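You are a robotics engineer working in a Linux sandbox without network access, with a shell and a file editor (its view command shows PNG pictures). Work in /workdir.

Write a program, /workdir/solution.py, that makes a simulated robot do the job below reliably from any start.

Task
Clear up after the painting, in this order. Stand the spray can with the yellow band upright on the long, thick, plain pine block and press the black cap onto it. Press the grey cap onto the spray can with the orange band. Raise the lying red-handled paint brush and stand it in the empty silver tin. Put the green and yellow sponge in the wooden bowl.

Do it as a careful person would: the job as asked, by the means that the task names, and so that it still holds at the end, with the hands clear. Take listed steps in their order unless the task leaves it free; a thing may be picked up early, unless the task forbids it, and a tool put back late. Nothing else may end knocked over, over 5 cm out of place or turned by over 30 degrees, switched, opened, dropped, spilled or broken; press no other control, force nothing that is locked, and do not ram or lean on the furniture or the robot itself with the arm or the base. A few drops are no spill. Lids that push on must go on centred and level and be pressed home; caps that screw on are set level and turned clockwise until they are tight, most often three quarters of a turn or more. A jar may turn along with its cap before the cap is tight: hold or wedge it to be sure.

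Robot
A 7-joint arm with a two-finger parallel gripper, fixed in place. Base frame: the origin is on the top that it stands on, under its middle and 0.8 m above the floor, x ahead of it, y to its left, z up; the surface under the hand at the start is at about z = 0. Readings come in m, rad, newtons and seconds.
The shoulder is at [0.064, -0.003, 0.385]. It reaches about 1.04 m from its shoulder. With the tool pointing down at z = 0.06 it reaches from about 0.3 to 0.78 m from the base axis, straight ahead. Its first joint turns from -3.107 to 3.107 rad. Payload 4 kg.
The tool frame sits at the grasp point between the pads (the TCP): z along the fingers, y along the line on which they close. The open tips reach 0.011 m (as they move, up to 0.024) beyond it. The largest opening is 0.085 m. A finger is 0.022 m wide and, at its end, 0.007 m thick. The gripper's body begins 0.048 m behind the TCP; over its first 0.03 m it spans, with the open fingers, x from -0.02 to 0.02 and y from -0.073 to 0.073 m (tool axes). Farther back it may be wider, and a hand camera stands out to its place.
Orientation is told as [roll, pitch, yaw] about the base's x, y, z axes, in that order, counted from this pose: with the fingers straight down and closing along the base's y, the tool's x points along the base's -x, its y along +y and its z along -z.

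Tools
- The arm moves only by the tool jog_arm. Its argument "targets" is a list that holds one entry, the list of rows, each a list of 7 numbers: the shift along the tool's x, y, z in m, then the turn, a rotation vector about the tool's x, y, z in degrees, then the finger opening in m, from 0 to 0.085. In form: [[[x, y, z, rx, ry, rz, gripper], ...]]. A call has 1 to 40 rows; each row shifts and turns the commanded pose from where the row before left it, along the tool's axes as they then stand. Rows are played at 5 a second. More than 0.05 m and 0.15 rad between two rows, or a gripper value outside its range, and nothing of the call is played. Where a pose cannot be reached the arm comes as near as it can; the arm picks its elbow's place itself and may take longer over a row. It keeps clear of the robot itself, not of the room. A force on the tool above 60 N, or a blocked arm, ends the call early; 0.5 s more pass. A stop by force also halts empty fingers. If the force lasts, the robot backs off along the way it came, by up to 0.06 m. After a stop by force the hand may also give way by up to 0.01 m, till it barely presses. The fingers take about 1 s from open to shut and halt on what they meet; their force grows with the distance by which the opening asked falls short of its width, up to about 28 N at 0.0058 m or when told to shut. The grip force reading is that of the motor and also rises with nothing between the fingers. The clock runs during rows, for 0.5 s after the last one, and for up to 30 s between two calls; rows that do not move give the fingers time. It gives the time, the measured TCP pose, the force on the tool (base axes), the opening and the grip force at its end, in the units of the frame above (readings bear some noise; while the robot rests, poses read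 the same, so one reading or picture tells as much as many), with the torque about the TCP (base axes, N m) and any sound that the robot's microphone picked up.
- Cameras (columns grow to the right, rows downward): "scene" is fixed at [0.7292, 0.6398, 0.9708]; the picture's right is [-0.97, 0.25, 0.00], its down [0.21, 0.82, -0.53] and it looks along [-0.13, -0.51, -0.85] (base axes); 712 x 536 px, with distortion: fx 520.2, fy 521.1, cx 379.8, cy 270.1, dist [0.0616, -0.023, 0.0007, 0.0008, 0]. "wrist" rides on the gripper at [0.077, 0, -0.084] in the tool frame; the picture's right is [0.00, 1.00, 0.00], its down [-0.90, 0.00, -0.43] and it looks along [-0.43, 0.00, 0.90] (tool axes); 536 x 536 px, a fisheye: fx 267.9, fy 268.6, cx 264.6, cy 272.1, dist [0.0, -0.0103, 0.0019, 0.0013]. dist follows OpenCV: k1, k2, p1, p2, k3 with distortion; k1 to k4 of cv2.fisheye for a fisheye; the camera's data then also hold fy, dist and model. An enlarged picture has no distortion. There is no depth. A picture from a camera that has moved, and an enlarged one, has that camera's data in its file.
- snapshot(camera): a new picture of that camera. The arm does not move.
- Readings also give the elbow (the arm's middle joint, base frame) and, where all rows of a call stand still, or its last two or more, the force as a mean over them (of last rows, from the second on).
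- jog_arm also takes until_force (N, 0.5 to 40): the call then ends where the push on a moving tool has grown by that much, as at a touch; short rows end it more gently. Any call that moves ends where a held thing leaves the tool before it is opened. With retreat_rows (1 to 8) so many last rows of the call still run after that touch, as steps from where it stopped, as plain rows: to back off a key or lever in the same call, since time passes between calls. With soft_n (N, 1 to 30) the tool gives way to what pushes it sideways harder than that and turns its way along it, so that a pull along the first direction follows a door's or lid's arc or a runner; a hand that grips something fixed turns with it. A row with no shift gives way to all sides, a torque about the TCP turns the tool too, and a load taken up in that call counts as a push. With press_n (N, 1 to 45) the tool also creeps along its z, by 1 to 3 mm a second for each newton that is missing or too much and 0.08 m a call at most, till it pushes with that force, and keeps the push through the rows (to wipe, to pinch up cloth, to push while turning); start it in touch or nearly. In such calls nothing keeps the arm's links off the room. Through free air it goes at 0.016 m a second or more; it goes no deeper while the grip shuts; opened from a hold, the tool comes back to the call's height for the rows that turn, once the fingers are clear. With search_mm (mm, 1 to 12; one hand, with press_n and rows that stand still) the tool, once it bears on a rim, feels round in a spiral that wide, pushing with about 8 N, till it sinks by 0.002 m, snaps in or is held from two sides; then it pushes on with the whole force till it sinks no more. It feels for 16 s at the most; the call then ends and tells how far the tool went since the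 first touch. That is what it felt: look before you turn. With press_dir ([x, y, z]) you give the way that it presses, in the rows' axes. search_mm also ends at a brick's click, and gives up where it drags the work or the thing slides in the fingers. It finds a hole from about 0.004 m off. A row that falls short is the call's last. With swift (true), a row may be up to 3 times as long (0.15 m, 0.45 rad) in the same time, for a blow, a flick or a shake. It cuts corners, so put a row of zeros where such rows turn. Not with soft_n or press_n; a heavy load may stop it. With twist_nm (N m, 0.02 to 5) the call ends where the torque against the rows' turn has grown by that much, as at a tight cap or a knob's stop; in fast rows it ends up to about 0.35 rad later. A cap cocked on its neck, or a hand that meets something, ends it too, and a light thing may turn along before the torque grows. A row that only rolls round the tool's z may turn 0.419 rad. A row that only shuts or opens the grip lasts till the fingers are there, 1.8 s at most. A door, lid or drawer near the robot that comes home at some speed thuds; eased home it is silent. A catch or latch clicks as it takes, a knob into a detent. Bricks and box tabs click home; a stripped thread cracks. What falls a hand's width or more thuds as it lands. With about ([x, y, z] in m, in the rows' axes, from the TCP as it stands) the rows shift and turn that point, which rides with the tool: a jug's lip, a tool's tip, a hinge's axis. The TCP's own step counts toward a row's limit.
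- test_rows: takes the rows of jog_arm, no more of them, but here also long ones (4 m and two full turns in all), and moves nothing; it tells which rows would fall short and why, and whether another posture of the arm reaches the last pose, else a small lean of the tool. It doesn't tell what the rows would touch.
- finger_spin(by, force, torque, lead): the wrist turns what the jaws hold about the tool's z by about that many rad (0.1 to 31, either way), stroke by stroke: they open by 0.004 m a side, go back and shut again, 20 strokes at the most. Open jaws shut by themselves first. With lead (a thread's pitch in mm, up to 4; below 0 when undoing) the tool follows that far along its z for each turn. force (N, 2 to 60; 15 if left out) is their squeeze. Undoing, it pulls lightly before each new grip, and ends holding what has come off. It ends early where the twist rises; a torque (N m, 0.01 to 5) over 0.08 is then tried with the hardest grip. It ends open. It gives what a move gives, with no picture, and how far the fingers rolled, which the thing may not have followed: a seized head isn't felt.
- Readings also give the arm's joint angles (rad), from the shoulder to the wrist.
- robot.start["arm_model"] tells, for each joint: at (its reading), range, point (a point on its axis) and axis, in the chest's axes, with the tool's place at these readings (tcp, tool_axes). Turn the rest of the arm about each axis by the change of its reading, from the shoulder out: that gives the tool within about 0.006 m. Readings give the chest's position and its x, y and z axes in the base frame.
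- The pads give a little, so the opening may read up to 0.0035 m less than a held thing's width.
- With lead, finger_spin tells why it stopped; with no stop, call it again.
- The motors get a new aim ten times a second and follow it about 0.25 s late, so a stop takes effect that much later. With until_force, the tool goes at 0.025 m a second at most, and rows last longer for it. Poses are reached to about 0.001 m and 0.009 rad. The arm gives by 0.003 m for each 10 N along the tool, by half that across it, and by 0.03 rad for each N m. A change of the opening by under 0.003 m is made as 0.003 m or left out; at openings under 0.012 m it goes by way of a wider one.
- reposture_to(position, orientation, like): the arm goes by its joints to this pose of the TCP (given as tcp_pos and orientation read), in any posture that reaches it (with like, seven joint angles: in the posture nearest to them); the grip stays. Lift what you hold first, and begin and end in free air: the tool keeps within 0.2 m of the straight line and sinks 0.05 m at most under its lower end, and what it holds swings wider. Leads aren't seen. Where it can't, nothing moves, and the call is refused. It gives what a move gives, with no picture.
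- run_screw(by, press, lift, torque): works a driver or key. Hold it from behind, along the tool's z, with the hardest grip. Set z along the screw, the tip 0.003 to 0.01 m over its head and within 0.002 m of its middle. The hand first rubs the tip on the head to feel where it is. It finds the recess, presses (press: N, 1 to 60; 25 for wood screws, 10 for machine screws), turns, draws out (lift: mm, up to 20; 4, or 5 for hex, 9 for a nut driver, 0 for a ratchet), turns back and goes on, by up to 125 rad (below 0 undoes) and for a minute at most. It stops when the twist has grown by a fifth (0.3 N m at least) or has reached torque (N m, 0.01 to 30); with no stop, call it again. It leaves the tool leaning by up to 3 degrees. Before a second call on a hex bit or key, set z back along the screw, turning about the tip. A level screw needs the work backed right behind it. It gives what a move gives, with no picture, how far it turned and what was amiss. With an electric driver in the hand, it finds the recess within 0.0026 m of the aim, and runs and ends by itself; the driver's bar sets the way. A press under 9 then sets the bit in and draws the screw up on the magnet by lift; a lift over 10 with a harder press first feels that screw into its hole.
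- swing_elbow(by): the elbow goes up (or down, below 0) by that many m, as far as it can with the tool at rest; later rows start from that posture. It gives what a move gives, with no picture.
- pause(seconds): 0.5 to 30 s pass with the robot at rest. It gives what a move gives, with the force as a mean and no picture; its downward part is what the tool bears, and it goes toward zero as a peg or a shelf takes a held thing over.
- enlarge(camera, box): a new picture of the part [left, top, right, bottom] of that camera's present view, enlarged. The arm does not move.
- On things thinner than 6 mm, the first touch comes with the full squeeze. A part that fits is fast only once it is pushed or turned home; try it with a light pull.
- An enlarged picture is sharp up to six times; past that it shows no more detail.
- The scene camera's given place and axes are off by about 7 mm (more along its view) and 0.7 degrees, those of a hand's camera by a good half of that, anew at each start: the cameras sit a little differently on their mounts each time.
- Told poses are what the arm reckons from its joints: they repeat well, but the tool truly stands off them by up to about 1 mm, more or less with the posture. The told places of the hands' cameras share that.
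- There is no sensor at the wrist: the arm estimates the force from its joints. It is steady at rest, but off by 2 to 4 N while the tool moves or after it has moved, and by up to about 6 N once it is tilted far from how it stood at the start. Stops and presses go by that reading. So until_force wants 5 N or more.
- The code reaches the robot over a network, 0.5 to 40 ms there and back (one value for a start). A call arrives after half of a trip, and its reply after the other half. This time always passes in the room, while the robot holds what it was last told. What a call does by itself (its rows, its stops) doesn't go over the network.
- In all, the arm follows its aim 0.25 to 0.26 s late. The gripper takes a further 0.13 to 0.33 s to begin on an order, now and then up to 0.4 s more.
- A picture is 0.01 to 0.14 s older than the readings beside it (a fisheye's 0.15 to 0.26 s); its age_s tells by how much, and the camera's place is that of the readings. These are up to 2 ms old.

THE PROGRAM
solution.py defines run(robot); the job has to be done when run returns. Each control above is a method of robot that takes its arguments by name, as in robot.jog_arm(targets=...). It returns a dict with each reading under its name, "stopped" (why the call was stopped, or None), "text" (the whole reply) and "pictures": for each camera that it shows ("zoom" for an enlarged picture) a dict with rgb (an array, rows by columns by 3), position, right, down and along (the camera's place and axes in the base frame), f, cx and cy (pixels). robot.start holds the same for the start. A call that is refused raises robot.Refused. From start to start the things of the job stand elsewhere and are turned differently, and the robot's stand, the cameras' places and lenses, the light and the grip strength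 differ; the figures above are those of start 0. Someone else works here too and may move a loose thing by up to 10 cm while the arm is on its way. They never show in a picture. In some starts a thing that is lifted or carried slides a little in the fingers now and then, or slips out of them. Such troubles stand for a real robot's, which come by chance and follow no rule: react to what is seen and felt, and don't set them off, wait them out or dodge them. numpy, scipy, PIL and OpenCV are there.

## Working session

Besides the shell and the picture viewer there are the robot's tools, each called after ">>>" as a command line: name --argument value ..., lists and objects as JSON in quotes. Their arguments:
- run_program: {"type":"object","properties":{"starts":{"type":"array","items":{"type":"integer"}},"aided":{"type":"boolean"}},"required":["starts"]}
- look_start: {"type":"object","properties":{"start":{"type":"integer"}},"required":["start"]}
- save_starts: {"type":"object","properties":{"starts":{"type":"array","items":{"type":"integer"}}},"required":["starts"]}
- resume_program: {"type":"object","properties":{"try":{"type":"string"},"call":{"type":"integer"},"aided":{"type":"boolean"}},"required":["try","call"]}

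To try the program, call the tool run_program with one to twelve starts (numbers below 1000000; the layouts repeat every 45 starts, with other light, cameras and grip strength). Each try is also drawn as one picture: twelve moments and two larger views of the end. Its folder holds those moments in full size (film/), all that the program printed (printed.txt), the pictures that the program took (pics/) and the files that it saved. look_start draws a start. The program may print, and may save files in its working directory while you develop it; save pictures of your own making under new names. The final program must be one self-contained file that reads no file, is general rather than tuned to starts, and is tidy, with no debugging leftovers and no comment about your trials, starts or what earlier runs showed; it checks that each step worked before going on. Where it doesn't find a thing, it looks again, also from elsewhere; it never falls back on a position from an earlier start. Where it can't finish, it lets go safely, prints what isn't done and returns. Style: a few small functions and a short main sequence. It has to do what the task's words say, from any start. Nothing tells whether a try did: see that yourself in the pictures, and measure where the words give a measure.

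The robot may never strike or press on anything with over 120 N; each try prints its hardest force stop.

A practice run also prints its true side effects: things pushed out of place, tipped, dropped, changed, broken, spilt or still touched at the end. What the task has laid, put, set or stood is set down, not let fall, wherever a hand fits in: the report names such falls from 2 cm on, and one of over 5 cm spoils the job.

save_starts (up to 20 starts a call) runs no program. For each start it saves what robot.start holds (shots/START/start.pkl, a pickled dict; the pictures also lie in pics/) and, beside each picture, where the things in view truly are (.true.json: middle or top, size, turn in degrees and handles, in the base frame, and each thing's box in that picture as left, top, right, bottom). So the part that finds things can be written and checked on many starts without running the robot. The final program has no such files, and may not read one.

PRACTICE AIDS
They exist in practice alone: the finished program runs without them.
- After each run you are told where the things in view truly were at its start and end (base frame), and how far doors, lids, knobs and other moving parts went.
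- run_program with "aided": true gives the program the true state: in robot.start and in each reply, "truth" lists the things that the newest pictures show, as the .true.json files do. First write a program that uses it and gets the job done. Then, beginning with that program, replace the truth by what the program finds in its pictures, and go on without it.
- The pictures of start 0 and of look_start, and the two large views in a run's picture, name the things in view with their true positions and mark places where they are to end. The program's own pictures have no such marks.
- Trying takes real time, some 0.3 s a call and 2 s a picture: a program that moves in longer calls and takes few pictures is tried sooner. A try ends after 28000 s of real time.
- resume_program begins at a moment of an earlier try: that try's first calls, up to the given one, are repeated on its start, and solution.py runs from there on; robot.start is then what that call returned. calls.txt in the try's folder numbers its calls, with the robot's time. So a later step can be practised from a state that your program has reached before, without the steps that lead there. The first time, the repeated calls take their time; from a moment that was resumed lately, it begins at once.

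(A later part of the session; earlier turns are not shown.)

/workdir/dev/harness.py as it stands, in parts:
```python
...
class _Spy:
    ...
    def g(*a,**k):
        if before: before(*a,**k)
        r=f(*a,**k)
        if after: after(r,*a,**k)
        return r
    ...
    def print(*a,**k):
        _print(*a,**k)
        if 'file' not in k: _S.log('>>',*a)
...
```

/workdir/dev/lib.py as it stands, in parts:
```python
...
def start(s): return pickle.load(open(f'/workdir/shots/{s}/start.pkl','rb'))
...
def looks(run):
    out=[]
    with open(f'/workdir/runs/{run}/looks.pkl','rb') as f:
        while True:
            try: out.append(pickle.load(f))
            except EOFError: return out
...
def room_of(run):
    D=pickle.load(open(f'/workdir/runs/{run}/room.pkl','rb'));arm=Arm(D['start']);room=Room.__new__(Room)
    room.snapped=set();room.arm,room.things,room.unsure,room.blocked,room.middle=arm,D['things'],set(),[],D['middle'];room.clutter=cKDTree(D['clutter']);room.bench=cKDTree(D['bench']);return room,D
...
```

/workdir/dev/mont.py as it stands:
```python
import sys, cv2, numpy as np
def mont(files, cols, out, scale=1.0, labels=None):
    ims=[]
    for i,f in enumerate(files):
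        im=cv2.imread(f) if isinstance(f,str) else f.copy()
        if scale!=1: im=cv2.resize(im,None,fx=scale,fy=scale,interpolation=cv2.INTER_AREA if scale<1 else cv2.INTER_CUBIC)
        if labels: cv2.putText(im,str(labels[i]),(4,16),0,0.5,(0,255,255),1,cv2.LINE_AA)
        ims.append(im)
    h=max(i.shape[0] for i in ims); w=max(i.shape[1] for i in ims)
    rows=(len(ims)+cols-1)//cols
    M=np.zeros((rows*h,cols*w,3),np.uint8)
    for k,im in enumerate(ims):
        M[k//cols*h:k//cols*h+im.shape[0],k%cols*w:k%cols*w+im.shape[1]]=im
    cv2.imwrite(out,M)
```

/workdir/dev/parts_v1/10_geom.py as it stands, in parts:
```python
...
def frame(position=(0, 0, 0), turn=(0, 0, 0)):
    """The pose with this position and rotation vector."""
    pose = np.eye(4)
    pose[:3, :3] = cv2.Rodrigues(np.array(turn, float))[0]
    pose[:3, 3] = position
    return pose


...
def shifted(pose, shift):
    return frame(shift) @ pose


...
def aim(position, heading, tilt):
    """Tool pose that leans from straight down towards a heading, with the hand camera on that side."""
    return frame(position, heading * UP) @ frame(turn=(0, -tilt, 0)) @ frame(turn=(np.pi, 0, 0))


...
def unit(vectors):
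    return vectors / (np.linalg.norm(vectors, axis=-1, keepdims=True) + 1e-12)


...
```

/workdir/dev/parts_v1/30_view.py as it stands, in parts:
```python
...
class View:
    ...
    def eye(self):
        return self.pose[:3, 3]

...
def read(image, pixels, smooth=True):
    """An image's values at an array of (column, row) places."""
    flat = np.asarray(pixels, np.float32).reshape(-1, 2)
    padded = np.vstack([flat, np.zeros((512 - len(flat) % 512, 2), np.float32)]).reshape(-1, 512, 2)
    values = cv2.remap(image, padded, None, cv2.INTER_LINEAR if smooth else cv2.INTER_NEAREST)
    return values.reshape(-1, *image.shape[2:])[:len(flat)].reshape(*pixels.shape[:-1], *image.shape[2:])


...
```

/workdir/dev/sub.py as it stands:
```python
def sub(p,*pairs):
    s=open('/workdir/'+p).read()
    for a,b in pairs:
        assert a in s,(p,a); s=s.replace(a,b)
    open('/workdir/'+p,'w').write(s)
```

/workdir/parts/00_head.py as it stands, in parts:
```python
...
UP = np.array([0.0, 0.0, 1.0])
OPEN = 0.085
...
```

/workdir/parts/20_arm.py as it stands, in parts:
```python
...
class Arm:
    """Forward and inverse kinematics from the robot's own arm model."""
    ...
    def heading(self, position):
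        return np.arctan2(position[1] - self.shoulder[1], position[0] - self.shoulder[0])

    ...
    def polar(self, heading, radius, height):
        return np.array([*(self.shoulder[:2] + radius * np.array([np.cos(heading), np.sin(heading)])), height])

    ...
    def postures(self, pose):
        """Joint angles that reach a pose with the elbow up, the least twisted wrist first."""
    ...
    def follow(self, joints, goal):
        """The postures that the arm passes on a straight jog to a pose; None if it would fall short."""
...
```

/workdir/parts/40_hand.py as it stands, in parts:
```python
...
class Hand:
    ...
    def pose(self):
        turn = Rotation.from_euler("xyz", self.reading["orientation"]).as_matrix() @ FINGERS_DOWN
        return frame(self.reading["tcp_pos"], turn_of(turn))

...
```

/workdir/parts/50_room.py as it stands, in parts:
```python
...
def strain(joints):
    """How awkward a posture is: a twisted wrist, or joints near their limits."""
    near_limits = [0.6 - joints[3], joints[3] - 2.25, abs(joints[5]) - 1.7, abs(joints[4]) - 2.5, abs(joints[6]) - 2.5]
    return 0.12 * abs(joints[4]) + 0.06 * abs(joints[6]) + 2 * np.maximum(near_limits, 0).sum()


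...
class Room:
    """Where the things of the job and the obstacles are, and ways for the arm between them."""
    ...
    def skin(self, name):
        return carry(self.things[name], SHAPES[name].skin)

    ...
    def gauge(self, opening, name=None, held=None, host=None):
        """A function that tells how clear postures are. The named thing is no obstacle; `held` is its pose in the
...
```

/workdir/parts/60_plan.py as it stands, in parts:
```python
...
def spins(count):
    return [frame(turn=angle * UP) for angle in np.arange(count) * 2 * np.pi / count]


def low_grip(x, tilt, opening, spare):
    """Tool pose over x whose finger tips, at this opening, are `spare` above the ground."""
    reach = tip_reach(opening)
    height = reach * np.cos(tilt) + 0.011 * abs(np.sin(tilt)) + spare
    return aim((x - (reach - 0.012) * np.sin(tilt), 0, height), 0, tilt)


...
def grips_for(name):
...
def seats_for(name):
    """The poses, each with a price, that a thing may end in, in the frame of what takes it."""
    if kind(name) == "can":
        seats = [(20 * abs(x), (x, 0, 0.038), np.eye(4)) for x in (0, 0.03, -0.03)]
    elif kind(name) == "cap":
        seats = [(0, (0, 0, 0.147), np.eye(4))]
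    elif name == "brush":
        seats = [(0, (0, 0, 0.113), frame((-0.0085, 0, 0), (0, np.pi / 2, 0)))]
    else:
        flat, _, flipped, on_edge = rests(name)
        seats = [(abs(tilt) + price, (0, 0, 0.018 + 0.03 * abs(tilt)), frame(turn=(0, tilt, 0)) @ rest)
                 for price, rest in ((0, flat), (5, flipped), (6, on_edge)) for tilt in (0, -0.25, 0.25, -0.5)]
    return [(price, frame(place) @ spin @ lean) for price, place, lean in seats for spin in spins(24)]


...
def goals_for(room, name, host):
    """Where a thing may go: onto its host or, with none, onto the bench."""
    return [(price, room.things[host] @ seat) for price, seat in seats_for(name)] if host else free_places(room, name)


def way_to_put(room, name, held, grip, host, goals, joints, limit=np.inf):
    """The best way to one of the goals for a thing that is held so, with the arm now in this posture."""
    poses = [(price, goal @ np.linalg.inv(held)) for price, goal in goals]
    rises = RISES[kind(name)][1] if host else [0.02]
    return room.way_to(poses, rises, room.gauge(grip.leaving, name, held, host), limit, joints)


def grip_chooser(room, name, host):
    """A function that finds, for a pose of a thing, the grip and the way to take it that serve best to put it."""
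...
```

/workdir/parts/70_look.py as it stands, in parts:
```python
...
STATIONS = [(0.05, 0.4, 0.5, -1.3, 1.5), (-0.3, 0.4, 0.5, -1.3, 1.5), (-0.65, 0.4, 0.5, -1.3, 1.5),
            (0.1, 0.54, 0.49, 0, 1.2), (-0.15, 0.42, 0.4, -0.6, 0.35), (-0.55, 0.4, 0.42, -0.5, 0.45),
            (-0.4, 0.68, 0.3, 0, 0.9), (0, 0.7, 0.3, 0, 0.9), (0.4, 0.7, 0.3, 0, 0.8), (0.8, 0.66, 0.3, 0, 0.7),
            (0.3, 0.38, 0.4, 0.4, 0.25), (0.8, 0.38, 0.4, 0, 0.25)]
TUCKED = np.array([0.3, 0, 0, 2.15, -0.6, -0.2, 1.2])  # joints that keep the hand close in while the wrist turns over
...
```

View /workdir/runs/032_start122/film.png

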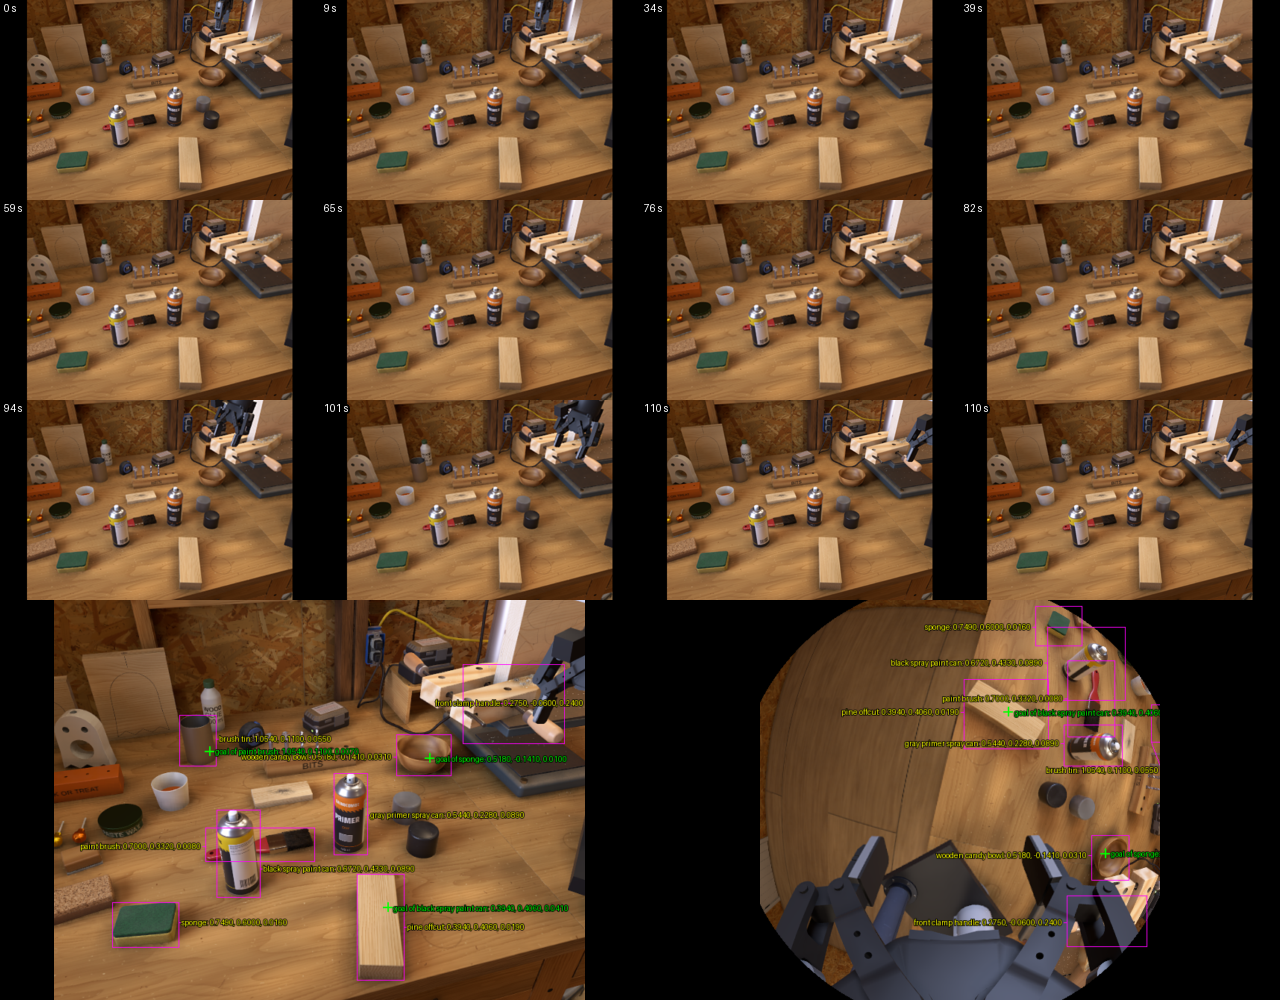

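```bash
cd /workdir; python - <<'E'
exec(open('/workdir/dev/lib.py').read())
for s in range(45):
    try: S=start(s)
    except Exception as e: print(s,e);continue
    a=Arm(S);R=Room(a,S['pictures']['scene']);q=np.array(S['joint angles']);m=a.heading(R.middle);g=R.gauge(OPEN)
    T=TUCKED+m*np.eye(7)[0]
    st=[a.postures(aim(a.polar(m+t,r,h),m+t+y,tl))[0] for t,r,h,y,tl in STATIONS[:3]]
    print(s,q,np.array(S['tcp_pos']),round(m,2),(g([q,T,*st])*1e3).astype(int),int(1e3*g(np.linspace(q,T,30)).min()))
E
```

```text
0 [ 0.951  0.281 -0.091  1.634  0.026  1.229  2.096] [0.274 0.351 0.375] 0.12 [69 83 57 57 58] 69
1 [ 2.227 -0.703  1.485  1.606  0.703  1.597  2.4  ] [0.461 0.012 0.413] 0.13 [52 83 57 58 58] 52
2 [ 1.005  0.459  0.007  1.396 -0.003  1.286  2.145] [0.323 0.412 0.365] 0.22 [61 83 57 57 57] 61
3 [ 0.358  0.534  0.815  1.45  -0.391  1.321 -2.655] [ 0.54  -0.067  0.357] 0.19 [57 83 57 57 57] 57
4 [ 2.155 -0.733  1.353  1.759  0.712  1.573  2.272] [0.42  0.019 0.397] 0.23 [51 83 58 57 57] 51
5 [ 0.257  0.496 -0.457  1.323  0.216  1.37   2.433] [0.483 0.25  0.386] 0.18 [59 83 57 57 57] 59
6 [ 0.747  0.473 -0.127  1.426  0.061  1.246  2.262] [0.389 0.36  0.351] 0.06 [60 83 58 58 58] 60
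7 [ 0.391  0.421 -0.298  1.333  0.122  1.405  2.457] [0.456 0.261 0.409] 0.15 [62 83 57 57 58] 62
8 [ 0.26   0.34   0.888  1.574 -0.269  1.358 -2.484] [ 0.449 -0.152  0.402] 0.13 [66 83 57 57 58] 66
9 [ 1.052  0.255 -0.068  1.724  0.019  1.164  2.016] [0.235 0.352 0.358] 0.22 [70 83 57 57 57] 70
10 [ 1.131  0.37  -0.077  1.658  0.033  1.11   1.927] [0.222 0.403 0.329] 0.81 [65 83 12 57 58] 65
11 [ 0.248  0.48   0.819  1.398 -0.349  1.412 -2.574] [ 0.519 -0.119  0.395] 0.27 [59 83 57 57 57] 59
12 [-0.363  0.36  -0.799  1.658  0.271  1.239  2.649] [0.451 0.089 0.37 ] 0.33 [66 83 58 58 57] 66
13 [-0.771  0.719 -1.639  1.51   0.721  1.662  2.33 ] [0.459 0.031 0.429] 0.13 [52 83 57 58 58] 52
14 [-0.487  0.574 -0.984  1.443  0.48   1.377  2.628] [0.521 0.045 0.374] 0.2 [56 83 57 57 57] 56
15 [-0.637  0.4   -1.091  1.52   0.354  1.436  2.674] [0.457 0.045 0.425] 0.31 [64 83 58 57 57] 64
16 [-0.279  0.33  -0.822  1.768  0.262  1.157  2.519] [0.415 0.13  0.35 ] 0.41 [68 83 58 58 58] 68
17 [-0.696  0.428 -1.11   1.578  0.389  1.379  2.69 ] [0.459 0.025 0.403] 0.25 [63 83 57 57 57] 63
18 [ 1.075  0.297 -0.091  1.445  0.028  1.4    1.972] [0.239 0.393 0.425] 0.62 [69 83 48 58 58] 69
19 [ 0.96   0.309 -0.065  1.587  0.021  1.248  2.115] [0.286 0.36  0.377] 0.45 [68 83 57 58 58] 68
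20 [ 0.312  0.576 -0.442  1.4    0.25   1.222  2.365] [0.484 0.276 0.324] 0.21 [56 83 57 57 57] 56
21 [ 0.314  0.538 -0.412  1.452  0.223  1.197  2.386] [0.474 0.267 0.325] 0.04 [58 83 58 58 57] 58
22 [ 0.335  0.579  0.918  1.484 -0.466  1.311 -2.517] [ 0.533 -0.103  0.341] -0.59 [55 83 58 57 57] 55
23 [ 0.298  0.538 -0.426  1.449  0.229  1.204  2.389] [0.476 0.263 0.327] -0.02 [58 83 58 58 57] 58
24 [ 0.309  0.503 -0.384  1.384  0.188  1.29   2.442] [0.479 0.256 0.359] 0.53 [59 83 57 57 57] 59
25 [-0.74   0.456 -1.134  1.618  0.422  1.34   2.69 ] [0.46  0.012 0.386] 0.45 [61 83 57 58 58] 61
26 [ 1.087  0.36  -0.093  1.693  0.037  1.089  1.95 ] [0.23  0.39  0.324] 0.42 [65 82 57 57 58] 65
27 [ 1.169  0.41  -0.075  1.401  0.028  1.332  1.895] [0.221 0.444 0.387] 0.35 [63 83 58 58 58] 63
28 [ 0.897  0.295 -0.063  1.571  0.019  1.278  2.178] [0.307 0.343 0.388] 0.13 [69 83 57 58 58] 69
29 [-0.098  0.457 -0.789  1.403  0.323  1.412  2.452] [0.476 0.178 0.408] 0.25 [61 83 58 58 58] 61
30 [ 0.829  0.679  1.513  1.634 -0.681  1.485 -2.405] [ 0.486 -0.015  0.368] 0.15 [53 83 57 57 58] 53
31 [-0.515  0.613 -1.155  1.419  0.559  1.464  2.515] [0.512 0.064 0.393] 0.15 [55 83 57 58 58] 55
32 [ 0.452  0.325  0.96   1.662 -0.276  1.3   -2.583] [ 0.449 -0.101  0.386] 0.25 [66 83 57 57 57] 66
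33 [ 0.813  0.316 -0.089  1.653  0.03   1.173  2.232] [0.326 0.324 0.354] 0.36 [68 83 58 58 58] 68
34 [ 0.393  0.466  1.031  1.656 -0.417  1.26  -2.419] [ 0.471 -0.126  0.35 ] 0.3 [60 83 58 58 57] 60
35 [ 1.066  0.454 -0.073  1.424  0.033  1.265  2.   ] [0.272 0.434 0.36 ] 0.12 [61 83 57 57 58] 61
36 [-0.07   0.349 -0.714  1.644  0.239  1.237  2.449] [0.424 0.178 0.371] 0.15 [66 83 57 57 57] 66
37 [-0.602  0.447 -1.121  1.606  0.408  1.351  2.571] [0.455 0.064 0.391] 0.24 [62 83 58 58 58] 62
38 [ 0.461  0.377  0.937  1.485 -0.304  1.433 -2.658] [ 0.485 -0.076  0.42 ] 0.38 [64 83 57 58 58] 64
39 [ 1.002  0.344 -0.075  1.649  0.028  1.15   2.059] [0.269 0.372 0.343] 0.22 [66 83 57 57 57] 66
40 [ 0.965  0.279 -0.049  1.473  0.014  1.388  2.131] [0.288 0.358 0.423] 0.23 [69 83 57 57 57] 69
41 [-0.248  0.565 -0.883  1.581  0.459  1.213  2.421] [0.492 0.138 0.326] -0.03 [57 83 58 57 57] 57
42 [ 0.309  0.433 -0.426  1.443  0.182  1.304  2.395] [0.446 0.258 0.377] 0.24 [62 83 57 57 57] 62
43 [ 0.468  0.508  0.867  1.401 -0.386  1.408 -2.744] [ 0.538 -0.027  0.387] 0.28 [58 83 58 57 57] 58
44 [ 0.401  0.517  0.85   1.473 -0.393  1.328 -2.663] [ 0.532 -0.059  0.361] 0.56 [58 83 57 57 57] 58
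```

>>> save_starts --starts '[122,120,125,200,201,202,203,204,205,206,207,208,209,210,211,212,213,214,215,216]'

```text
shots/122: start.pkl, pics/000_scene.true.json, pics/000_wrist.true.json
shots/120: start.pkl, pics/000_scene.true.json, pics/000_wrist.true.json
shots/125: start.pkl, pics/000_scene.true.json, pics/000_wrist.true.json
shots/200: start.pkl, pics/000_scene.true.json, pics/000_wrist.true.json
shots/201: start.pkl, pics/000_scene.true.json, pics/000_wrist.true.json
shots/202: start.pkl, pics/000_scene.true.json, pics/000_wrist.true.json
shots/203: start.pkl, pics/000_scene.true.json, pics/000_wrist.true.json
shots/204: start.pkl, pics/000_scene.true.json, pics/000_wrist.true.json
shots/205: start.pkl, pics/000_scene.true.json, pics/000_wrist.true.json
shots/206: start.pkl, pics/000_scene.true.json, pics/000_wrist.true.json
shots/207: start.pkl, pics/000_scene.true.json, pics/000_wrist.true.json
shots/208: start.pkl, pics/000_scene.true.json, pics/000_wrist.true.json
shots/209: start.pkl, pics/000_scene.true.json, pics/000_wrist.true.json
shots/210: start.pkl, pics/000_scene.true.json, pics/000_wrist.true.json
shots/211: start.pkl, pics/000_scene.true.json, pics/000_wrist.true.json
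shots/212: start.pkl, pics/000_scene.true.json, pics/000_wrist.true.json
shots/213: start.pkl, pics/000_scene.true.json, pics/000_wrist.true.json
shots/214: start.pkl, pics/000_scene.true.json, pics/000_wrist.true.json
shots/215: start.pkl, pics/000_scene.true.json, pics/000_wrist.true.json
shots/216: start.pkl, pics/000_scene.true.json, pics/000_wrist.true.json
```

```bash
cd /workdir; python - <<'E'
exec(open('/workdir/dev/lib.py').read())
for s in [122,120,125,*range(45,60),*range(200,217)]:
    S=start(s)
    a=Arm(S);R=Room(a,S['pictures']['scene']);q=np.array(S['joint angles']);m=a.heading(R.middle);g=R.gauge(OPEN)
    T=TUCKED+m*np.eye(7)[0]
    st=[a.postures(aim(a.polar(m+t,r,h),m+t+y,tl))[0] for t,r,h,y,tl in STATIONS[:3]]
    print(s,s%45,q,np.array(S['tcp_pos']),round(m,2),(g([q,T,*st])*1e3).astype(int),int(1e3*g(np.linspace(q,T,30)).min()),np.array(S['elbow']))
print(a.limits,a.shoulder)
E
```

```text
122 32 [-2.276 -0.833 -1.382  1.635 -0.819  1.665 -2.258] [0.46  0.008 0.379] 0.23 [49 83 58 57 57] -60 [0.257 0.247 0.663]
120 30 [ 0.848  0.216 -0.099  1.717  0.023  1.208  2.187] [0.288 0.308 0.375] -0.02 [73 83 58 57 57] 73 [0.124 0.064 0.796]
125 35 [ 0.974  0.323 -0.07   1.616  0.024  1.203  2.094] [0.28  0.365 0.361] 0.1 [67 83 57 58 58] 67 [0.139 0.107 0.784]
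45 0 [ 0.401  0.436 -0.3    1.325  0.127  1.398  2.445] [0.458 0.268 0.404] -0.01 [62 83 58 57 57] 62 [0.225 0.064 0.767]
46 1 [-0.019  0.562 -0.691  1.41   0.361  1.297  2.447] [0.51  0.188 0.35 ] 0.26 [57 83 57 57 57] 57 [ 0.281 -0.011  0.743]
47 2 [-0.712  0.408 -1.246  1.634  0.393  1.386  2.559] [0.431 0.063 0.409] 0.26 [64 83 58 57 57] 64 [ 0.176 -0.113  0.773]
48 3 [ 1.168  0.426 -0.12   1.539  0.054  1.178  1.845] [0.205 0.439 0.339] 0.47 [62 83 57 57 58] 62 [0.133 0.157 0.768]
49 4 [ 0.267  0.387 -0.469  1.4    0.175  1.395  2.405] [0.437 0.249 0.412] 0.15 [64 83 57 58 58] 64 [0.212 0.035 0.775]
50 5 [ 1.1    0.386 -0.154  1.663  0.063  1.098  1.869] [0.212 0.408 0.323] 0.2 [64 83 57 57 58] 64 [0.136 0.138 0.775]
51 6 [ 1.082  0.414 -0.094  1.595  0.042  1.133  1.957] [0.245 0.413 0.328] 0.09 [63 83 57 58 58] 63 [0.144 0.146 0.77 ]
52 7 [ 0.927  0.237 -0.023  1.515  0.005  1.389  2.19 ] [0.298 0.332 0.428] 0.2 [71 83 57 57 57] 71 [0.124 0.076 0.794]
53 8 [ 1.168  0.316 -0.003  1.525  0.003  1.302  1.969] [0.228 0.399 0.391] 0.28 [68 83 58 57 57] 68 [0.116 0.118 0.785]
54 9 [-0.354  0.649 -0.965  1.428  0.534  1.342  2.506] [0.535 0.092 0.346] 0.46 [54 83 57 57 57] 54 [ 0.292 -0.094  0.723]
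55 10 [-0.552  0.426 -1.15   1.515  0.389  1.452  2.531] [0.451 0.089 0.427] 0.41 [63 83 57 58 58] 63 [ 0.199 -0.096  0.77 ]
56 11 [ 0.442  0.492  0.796  1.424 -0.353  1.37  -2.777] [ 0.537 -0.024  0.379] 0.37 [59 83 58 58 58] 59 [0.247 0.08  0.753]
57 12 [ 1.286  0.405  0.073  1.389 -0.03   1.349  1.93 ] [0.213 0.448 0.392] 0.3 [62 83 58 57 57] 62 [0.112 0.158 0.771]
58 13 [-0.487  0.496 -0.918  1.541  0.403  1.306  2.662] [0.496 0.047 0.367] 0.5 [60 83 57 57 58] 60 [ 0.23  -0.098  0.757]
59 14 [ 0.532  0.489 -0.18   1.382  0.087  1.281  2.424] [0.454 0.298 0.358] 0.36 [60 83 57 58 57] 60 [0.232 0.095 0.757]
200 20 [ 0.422  0.463 -0.274  1.257  0.122  1.438  2.457] [0.469 0.273 0.412] 0.34 [61 83 58 58 57] 61 [0.232 0.071 0.762]
201 21 [ 0.389  0.37   1.012  1.714 -0.332  1.241 -2.438] [ 0.44  -0.135  0.362] 0.25 [64 83 57 57 57] 64 [0.209 0.052 0.775]
202 22 [ 0.339  0.511  0.829  1.45  -0.38   1.344 -2.632] [ 0.53  -0.082  0.367] -0.59 [58 83 58 57 57] 58 [0.261 0.063 0.749]
203 23 [-0.173  0.51  -0.766  1.314  0.349  1.452  2.571] [0.516 0.133 0.41 ] 0.05 [59 83 58 58 58] 59 [ 0.257 -0.041  0.754]
204 24 [-0.833  0.421 -1.141  1.52   0.384  1.447  2.817] [ 0.459 -0.025  0.425] 0.3 [63 83 58 58 57] 63 [ 0.165 -0.129  0.771]
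205 25 [-0.595  0.421 -1.129  1.532  0.38   1.429  2.59 ] [0.455 0.069 0.42 ] 0.37 [63 83 57 58 57] 63 [ 0.193 -0.101  0.771]
206 26 [ 0.316  0.356 -0.354  1.363  0.122  1.443  2.475] [0.441 0.238 0.431] 0.16 [66 83 57 57 58] 66 [0.2  0.04 0.78]
207 27 [ 0.452  0.52  -0.316  1.415  0.164  1.232  2.358] [0.455 0.3   0.338] 0.35 [58 83 58 58 57] 58 [0.249 0.086 0.751]
208 28 [ 1.084  0.328 -0.094  1.719  0.035  1.094  1.951] [0.226 0.379 0.33 ] 0.09 [67 83 58 58 58] 67 [0.128 0.117 0.783]
209 29 [-0.489  0.445 -1.1    1.611  0.405  1.339  2.473] [0.447 0.104 0.387] 0.44 [62 83 57 57 58] 62 [ 0.211 -0.09   0.767]
210 30 [ 0.433  0.565  0.824  1.464 -0.421  1.295 -2.716] [ 0.549 -0.03   0.34 ] 0.02 [56 83 58 58 57] 56 [0.271 0.09  0.738]
211 31 [ 1.218  0.323 -0.112  1.442  0.037  1.381  1.812] [0.177 0.423 0.415] 0.25 [67 83 57 57 57] 67 [0.111 0.123 0.784]
212 32 [-0.658  0.415 -1.101  1.553  0.372  1.403  2.67 ] [0.458 0.039 0.413] 0.23 [63 83 57 57 57] 63 [ 0.185 -0.108  0.772]
213 33 [ 1.136  0.37  -0.075  1.655  0.031  1.115  1.922] [0.22  0.404 0.33 ] 0.33 [65 83 58 58 57] 65 [0.129 0.136 0.777]
214 34 [-0.51   0.443 -1.108  1.602  0.405  1.349  2.491] [0.449 0.098 0.391] 0.43 [62 83 57 58 58] 62 [ 0.209 -0.093  0.767]
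215 35 [ 0.632  0.515 -0.182  1.421  0.094  1.211  2.318] [0.426 0.339 0.333] 0.02 [59 83 58 58 58] 59 [0.23  0.117 0.752]
216 36 [ 1.206  0.368 -0.147  1.585  0.056  1.192  1.778] [0.172 0.426 0.352] 0.23 [65 82 57 57 57] 65 [0.119 0.139 0.778]
[[-3.054  3.054]
 [-2.199  2.199]
 [-3.054  3.054]
 [ 0.035  2.531]
 [-3.054  3.054]
 [-2.042  2.042]
 [-3.054  3.054]] [0.06  0.    0.385]
```

```bash
cd /workdir; python - <<'E'
exec(open('/workdir/dev/lib.py').read())
ims=[]
for run in ('032_start120','032_start125'):
    room,D=room_of(run)
    for L in looks(run):
        if L['what'] in('again','thing'): room.things[L['name']]=L['pose']
    im=cv2.imread(f'/workdir/runs/{run}/film/'+sorted(os.listdir(f'/workdir/runs/{run}/film'))[0]);ims.append(im)
    P=np.vstack([room.clutter.data]+[room.skin(n) for n in room.things]);b=room.things['bowl'][:3,3];P=P[(np.abs(P[:,:2]-b[:2]).max(1)<.33)&(P[:,2]<.5)]
    S=536/.66;top=np.zeros((536,536,3),np.uint8);o=np.argsort(P[:,2]);P=P[o]
    col=cv2.applyColorMap(np.clip(P[:,2]/.45*255,0,255).astype(np.uint8),cv2.COLORMAP_TURBO)[:,0]
    for p,c in zip(P,col): cv2.circle(top,(int(268-(p[1]-b[1])*S),int(268-(p[0]-b[0])*S)),2,c.tolist(),-1)
    cv2.circle(top,(268,268),int(.069*S),(255,255,255),1);ims.append(top)
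mont(ims,2,'view/a.png')
E
```

```text
(no output)
```

View /workdir/view/a.png

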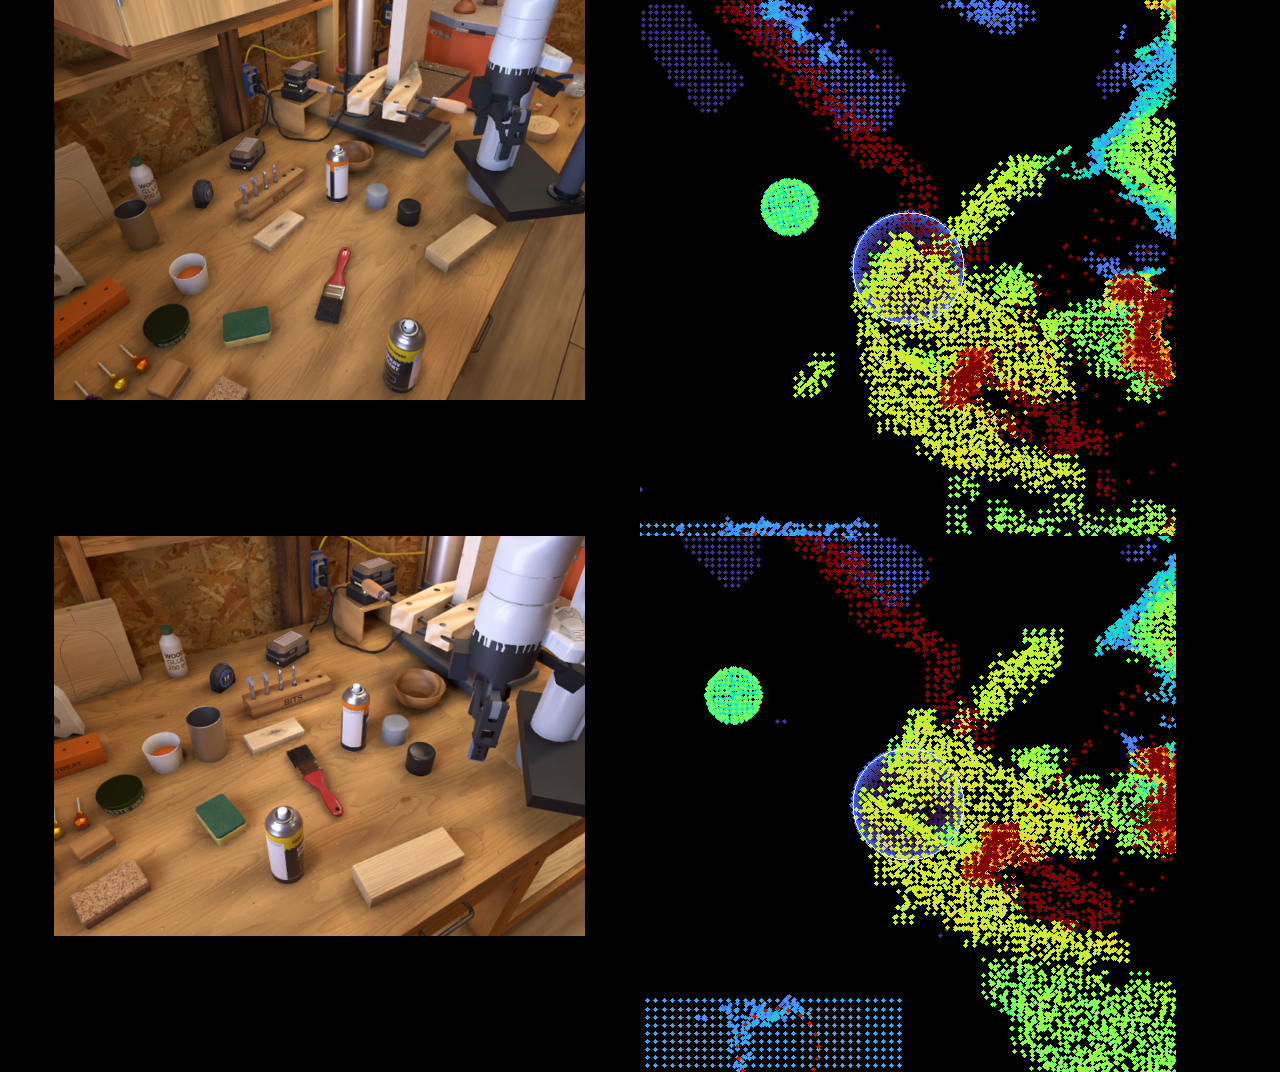

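```bash
cd /workdir; cat > dev/bw1.py <<'E'
exec(open('/workdir/dev/lib.py').read())
def final_room(run):
    room,D=room_of(run)
    for L in looks(run):
        if L['what'] in('again','thing'): room.things[L['name']]=L['pose']
    return room
if __name__=='__main__':
  for run in ('032_start120','032_start125'):
    room=final_room(run);name='sponge';res=[]
    for tilt in (0,.25,.5,.75,1.0,1.2,1.35):
      for ri,roll in enumerate(spins(2)):
        gp=low_grip(-0.018*tilt,tilt,.045,.005)@roll;held=np.linalg.inv(gp);g=room.gauge(.068,name,held,'bowl')
        for st in (0,-.25,.25,-.5,.5):
          for up in (0,.01):
            for k,spin in enumerate(spins(24)):
                seat=frame((0,0,.018+.03*abs(st)+up))@spin@frame(turn=(0,st,0));pose=room.things['bowl']@seat@gp
                for q in room.arm.postures(pose):
                    c=g([q],True)[0]
                    if c>-.004: res.append((round(c*1e3),tilt,ri,st,up,round(float(np.arctan2(pose[1,2],pose[0,2])),2),round(float(np.arccos(-pose[2,2])),2),round(strain(q),1),q))
    res.sort(key=lambda r:-r[0]);print(run,len(res),room.things['bowl'][:3,3])
    for r in res[:14]: print(*r)
E
python dev/bw1.py
```

```text
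032_start120 164 [ 0.438 -0.189  0.   ]
19 1.35 1 0.5 0.01 -2.88 0.85 0.1 [-0.197  1.299  0.     1.031  0.34   1.605  0.327]
18 1.35 1 0.5 0.01 -2.88 0.85 1.7 [-0.197  1.299  0.     1.031 -2.802 -1.605 -2.814]
15 1.0 1 0.25 0.01 -2.88 0.75 1.8 [-0.214  1.238  0.     1.148 -2.822 -1.454 -2.82 ]
14 1.0 1 0.25 0.01 -2.88 0.75 0.1 [-0.214  1.238  0.     1.148  0.319  1.454  0.321]
13 0.25 1 -0.5 0.01 -2.88 0.75 1.8 [-0.213  1.244  0.     1.142 -2.823 -1.454 -2.821]
13 1.35 1 0.5 0 -2.88 0.85 1.7 [-0.197  1.318  0.     1.022 -2.802 -1.596 -2.818]
13 1.35 1 0.5 0.01 -2.62 0.85 1.4 [-0.106  1.238  0.     1.208 -2.68  -1.454 -2.752]
12 0.25 1 -0.5 0.01 -2.88 0.75 0.1 [-0.213  1.244  0.     1.142  0.319  1.454  0.321]
12 1.35 1 0.5 0 -2.88 0.85 0.1 [-0.197  1.318  0.     1.022  0.34   1.596  0.324]
12 1.35 1 0.5 0 -2.62 0.85 0.1 [-0.106  1.257  0.     1.199  0.462  1.444  0.385]
12 1.35 1 0.5 0 -2.62 0.85 1.4 [-0.106  1.257  0.     1.199 -2.679 -1.444 -2.757]
12 1.35 1 0.5 0.01 -2.62 0.85 0.1 [-0.106  1.238  0.     1.208  0.462  1.454  0.39 ]
11 0.25 1 -0.5 0.01 -2.62 0.75 0.1 [-0.128  1.191  0.     1.297  0.441  1.317  0.391]
11 0.25 1 -0.5 0.01 -2.62 0.75 1.4 [-0.128  1.191  0.     1.297 -2.7   -1.317 -2.751]
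032_start125 239 [ 0.363 -0.16   0.   ]
14 1.0 1 0.25 0.01 -2.36 0.75 0.1 [0.004 1.056 0.    1.766 0.609 0.997 0.266]
14 1.0 1 0.25 0.01 -2.36 0.75 1.3 [ 0.004  1.056  0.     1.766 -2.533 -0.997 -2.876]
14 1.35 1 0.5 0.01 -1.83 0.85 0.1 [0.222 1.047 0.    2.055 1.057 0.869 0.046]
13 1.35 1 0.5 0 -1.83 0.85 0.1 [0.222 1.074 0.    2.045 1.07  0.861 0.026]
13 1.35 1 0.5 0 -1.57 0.85 0.2 [ 0.294  1.087  0.     2.235  1.439  0.812 -0.24 ]
13 1.35 1 0.5 0 -1.57 0.85 1.2 [ 0.294  1.087  0.     2.235 -1.703 -0.812  2.902]
12 1.35 1 0.5 0 -1.31 0.85 0.6 [ 0.336  1.152  0.     2.427  1.867  0.9   -0.569]
12 1.35 1 0.5 0 -1.31 0.85 0.8 [ 0.336  1.152  0.     2.427 -1.275 -0.9    2.572]
11 0.25 1 -0.5 0.01 -2.36 0.75 0.1 [0.005 1.062 0.    1.763 0.608 0.995 0.264]
11 0.25 1 -0.5 0.01 -2.36 0.75 1.3 [ 0.005  1.062  0.     1.763 -2.533 -0.995 -2.877]
10 1.35 1 0.5 0 -2.62 0.85 0.1 [-0.066  1.156  0.     1.535  0.457  1.242  0.258]
10 1.35 1 0.5 0 -2.62 0.85 1.6 [-0.066  1.156  0.     1.535 -2.684 -1.242 -2.883]
10 1.35 1 0.5 0.01 -2.36 0.85 0.1 [0.037 1.097 0.    1.699 0.604 1.122 0.259]
10 1.35 1 0.5 0.01 -2.36 0.85 1.3 [ 0.037  1.097  0.     1.699 -2.538 -1.122 -2.882]
```

```bash
cd /workdir; cat > dev/bw2.py <<'E'
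exec(open('/workdir/dev/bw1.py').read().split("if __name__")[0])
for run in ('032_start120','032_start125'):
    room=final_room(run);name='sponge';print(run)
    for tilt,ri,st,up in ((.25,1,-.5,0),(.25,1,-.5,.01),(.5,1,-.25,0),(.5,1,-.25,.01),(.75,1,0,.01),(1.0,1,.25,0),(1.0,1,.25,.01),(1.35,1,.5,0),(1.35,1,.5,.01),(.5,1,-.5,.01),(1,1,0,.01),(1,1,0,.02),(.75,1,-.25,.015)):
        gp=low_grip(-0.018*tilt,tilt,.045,.005)@spins(2)[ri];held=np.linalg.inv(gp);g=room.gauge(.068,name,held,'bowl');best=[]
        for spin in spins(24):
            pose=room.things['bowl']@frame((0,0,.018+.03*abs(st)+up))@spin@frame(turn=(0,st,0))@gp
            for q in room.arm.postures(pose)[:1]:
                c=g([q],True)[0]
                if c<0: continue
                for rise in (.055,.035,.02):
                    d=room.arm.follow(q,shifted(pose,rise*UP));low=g([q]+d,True).min() if d else -1
                    for lean in (0,1,4):
                        away=unit(UP-lean*unit(pose[:3,2]*[1,1,0]-1e-3*UP))*(0.08+0.015*lean)
                        ap=d and room.arm.follow(d[-1],shifted(pose,rise*UP+away));cl=g(ap) if ap else np.array([-1])
                        best.append((round(min(c,low,cl.min())*1e3),round(c*1e3),round(low*1e3),round(cl.min()*1e3),round(cl[-1]*1e3),rise,lean,round(float(np.arctan2(pose[1,2],pose[0,2])),2)))
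        print(' ',tilt,ri,st,up,sorted(best)[::-1][:2])
E
python dev/bw2.py
```

```text
032_start120
  0.25 1 -0.5 0 [(-2, 4, 4, -2, -2, 0.02, 0, -2.62), (-5, 4, -5, 0, 35, 0.035, 4, -1.31)]
  0.25 1 -0.5 0.01 [(-5, 1, -5, 1, 35, 0.035, 4, -1.31), (-5, 1, -5, 1, 3, 0.02, 1, -1.31)]
  0.5 1 -0.25 0 [(-2, 0, -2, 0, 8, 0.02, 1, -1.31), (-2, 0, -2, -1, 36, 0.02, 4, -1.31)]
  0.5 1 -0.25 0.01 [(-5, 8, 8, -5, -5, 0.02, 0, -2.62), (-5, 4, -5, 3, 36, 0.035, 4, -1.31)]
  0.75 1 0 0.01 [(-2, 5, 5, -2, -2, 0.02, 0, -2.62), (-5, 5, -5, 3, 35, 0.035, 4, -1.31)]
  1.0 1 0.25 0 [(-3, 6, 6, -3, -3, 0.02, 0, -2.62), (-6, 6, -6, 2, 34, 0.035, 4, -1.31)]
  1.0 1 0.25 0.01 [(-8, 11, 10, -8, -8, 0.02, 0, -2.62), (-11, 11, 10, -11, -8, 0.02, 1, -2.62)]
  1.35 1 0.5 0 [(3, 12, 12, 3, 3, 0.02, 0, -2.62), (3, 10, 3, 7, 36, 0.035, 4, -1.31)]
  1.35 1 0.5 0.01 [(3, 5, 3, 7, 32, 0.02, 4, -1.31), (3, 5, 3, 4, 4, 0.02, 1, -1.31)]
  0.5 1 -0.5 0.01 [(3, 3, 3, 12, 12, 0.02, 0, -2.62), (3, 3, 3, 7, 38, 0.055, 4, -1.31)]
  1 1 0 0.01 []
  1 1 0 0.02 [(5, 5, 5, 12, 15, 0.02, 0, -2.62), (5, 5, 5, 7, 38, 0.055, 4, -1.31)]
  0.75 1 -0.25 0.015 [(4, 4, 4, 12, 14, 0.02, 0, -2.62), (4, 4, 4, 7, 38, 0.055, 4, -1.31)]
032_start125
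  0.25 1 -0.5 0 [(1, 3, 3, 1, 2, 0.055, 1, -2.36), (-2, 4, -2, 3, 18, 0.035, 1, -1.83)]
  0.25 1 -0.5 0.01 [(2, 11, 9, 2, 7, 0.035, 1, -2.36), (0, 5, 0, 1, 14, 0.02, 1, -1.83)]
  0.5 1 -0.25 0 [(-1, 0, -1, -1, 46, 0.02, 1, -1.57), (-1, 0, -1, -1, 31, 0.02, 4, -1.57)]
  0.5 1 -0.25 0.01 [(-1, 7, 7, -1, 7, 0.035, 1, -2.36), (-2, 8, 0, -2, 10, 0.02, 1, -1.83)]
  0.75 1 0 0.01 [(0, 4, 4, 0, 7, 0.055, 1, -2.36), (-2, 5, -2, 4, 20, 0.035, 1, -1.83)]
  1.0 1 0.25 0 [(-1, 5, 3, -1, 8, 0.055, 1, -2.36), (-2, 6, -1, -2, 7, 0.02, 1, -1.83)]
  1.0 1 0.25 0.01 [(4, 14, 8, 4, 8, 0.035, 1, -2.36), (-2, 3, -2, 2, 16, 0.02, 1, -1.83)]
  1.35 1 0.5 0 [(6, 13, 6, 14, 42, 0.02, 1, -1.57), (6, 13, 6, 14, 31, 0.035, 4, -1.57)]
  1.35 1 0.5 0.01 [(6, 9, 6, 12, 33, 0.02, 1, -1.57), (6, 9, 6, 9, 30, 0.02, 4, -1.57)]
  0.5 1 -0.5 0.01 [(4, 4, 4, 21, 48, 0.055, 4, -1.31), (4, 4, 4, 9, 9, 0.035, 1, -1.31)]
  1 1 0 0.01 []
  1 1 0 0.02 [(5, 5, 5, 24, 48, 0.055, 4, -1.31), (5, 5, 5, 24, 28, 0.035, 1, -1.57)]
  0.75 1 -0.25 0.015 [(4, 4, 4, 25, 48, 0.055, 4, -1.31), (4, 4, 4, 24, 32, 0.055, 4, -1.57)]
```

```bash
cd /workdir/dev; python - <<'E'
from sub import sub
sub('parts/60_plan.py',
("""        seats = [(abs(tilt) + price, (0, 0, 0.018 + 0.03 * abs(tilt)), frame(turn=(0, tilt, 0)) @ rest)
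                 for price, rest in ((0, flat), (5, flipped), (6, on_edge)) for tilt in (0, -0.25, 0.25, -0.5)]""",
"""        seats = [(abs(tilt) + price, (0, 0, height + 0.03 * abs(tilt)), frame(turn=(0, tilt, 0)) @ rest)
                 for price, height, rest in ((0, 0.018, flat), (0.6, 0.028, flat), (1.2, 0.038, flat),
                                             (5, 0.018, flipped), (6, 0.018, on_edge))
                 for tilt in (0, -0.25, 0.25, -0.5)]"""))
E
cat > bw3.py <<'E'
exec(open('/workdir/dev/bw1.py').read().split("if __name__")[0])
for run in sys.argv[1:]:
    room=final_room(run);name='sponge';print(run);G=grips_for(name);goals=goals_for(room,name,'bowl')
    for i,g in enumerate(G[:10]):
        t=time.time();w=way_to_put(room,name,np.linalg.inv(g.pose),g,'bowl',goals,None)
        if w:
            s=np.linalg.inv(room.things['bowl'])@w.pose@np.linalg.inv(g.pose)
            print('  ',i,round(w.cost,2),w.end,w.stops[0],round(s[2,3],3),round(np.arccos(s[2,2]),2),round(time.time()-t))
    t=time.time();p=grip_chooser(room,name,'bowl')(room.things[name],9);print(p and ([i for i,x in enumerate(G) if np.allclose(x.pose,p[0].pose)],p[1].cost),round(time.time()-t))
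E
cd ..; python dev/bw3.py 032_start120 032_start125
```

```text
032_start120
   1 2.59 [-0.074  1.39   0.     1.006  0.495  1.645  0.392] [0.  0.  0.1] 0.043 0.5 2
   7 2.64 [-0.074  1.379  0.     1.012  0.495  1.65   0.395] [0.  0.  0.1] 0.046 0.25 2
   9 2.58 [-0.074  1.387  0.     1.008  0.495  1.647  0.393] [0.  0.  0.1] 0.038 0.0 2
None 7
032_start125
   1 2.44 [ 0.394  1.201  0.     2.148  1.314  0.933 -0.239] [0.    0.136 0.089] 0.043 0.5 2
   6 3.11 [ 0.611  1.435  0.     2.205 -1.721 -1.124 -0.521] [-0.035  0.131  0.089] 0.053 0.5 1
   7 2.47 [ 0.395  1.185  0.     2.156  1.306  0.935 -0.229] [0.    0.136 0.089] 0.046 0.25 2
   9 2.32 [ 0.394  1.196  0.     2.15   1.311  0.934 -0.236] [0.    0.067 0.102] 0.038 0.0 2
([6], np.float64(0.37452042226176996)) 9
```

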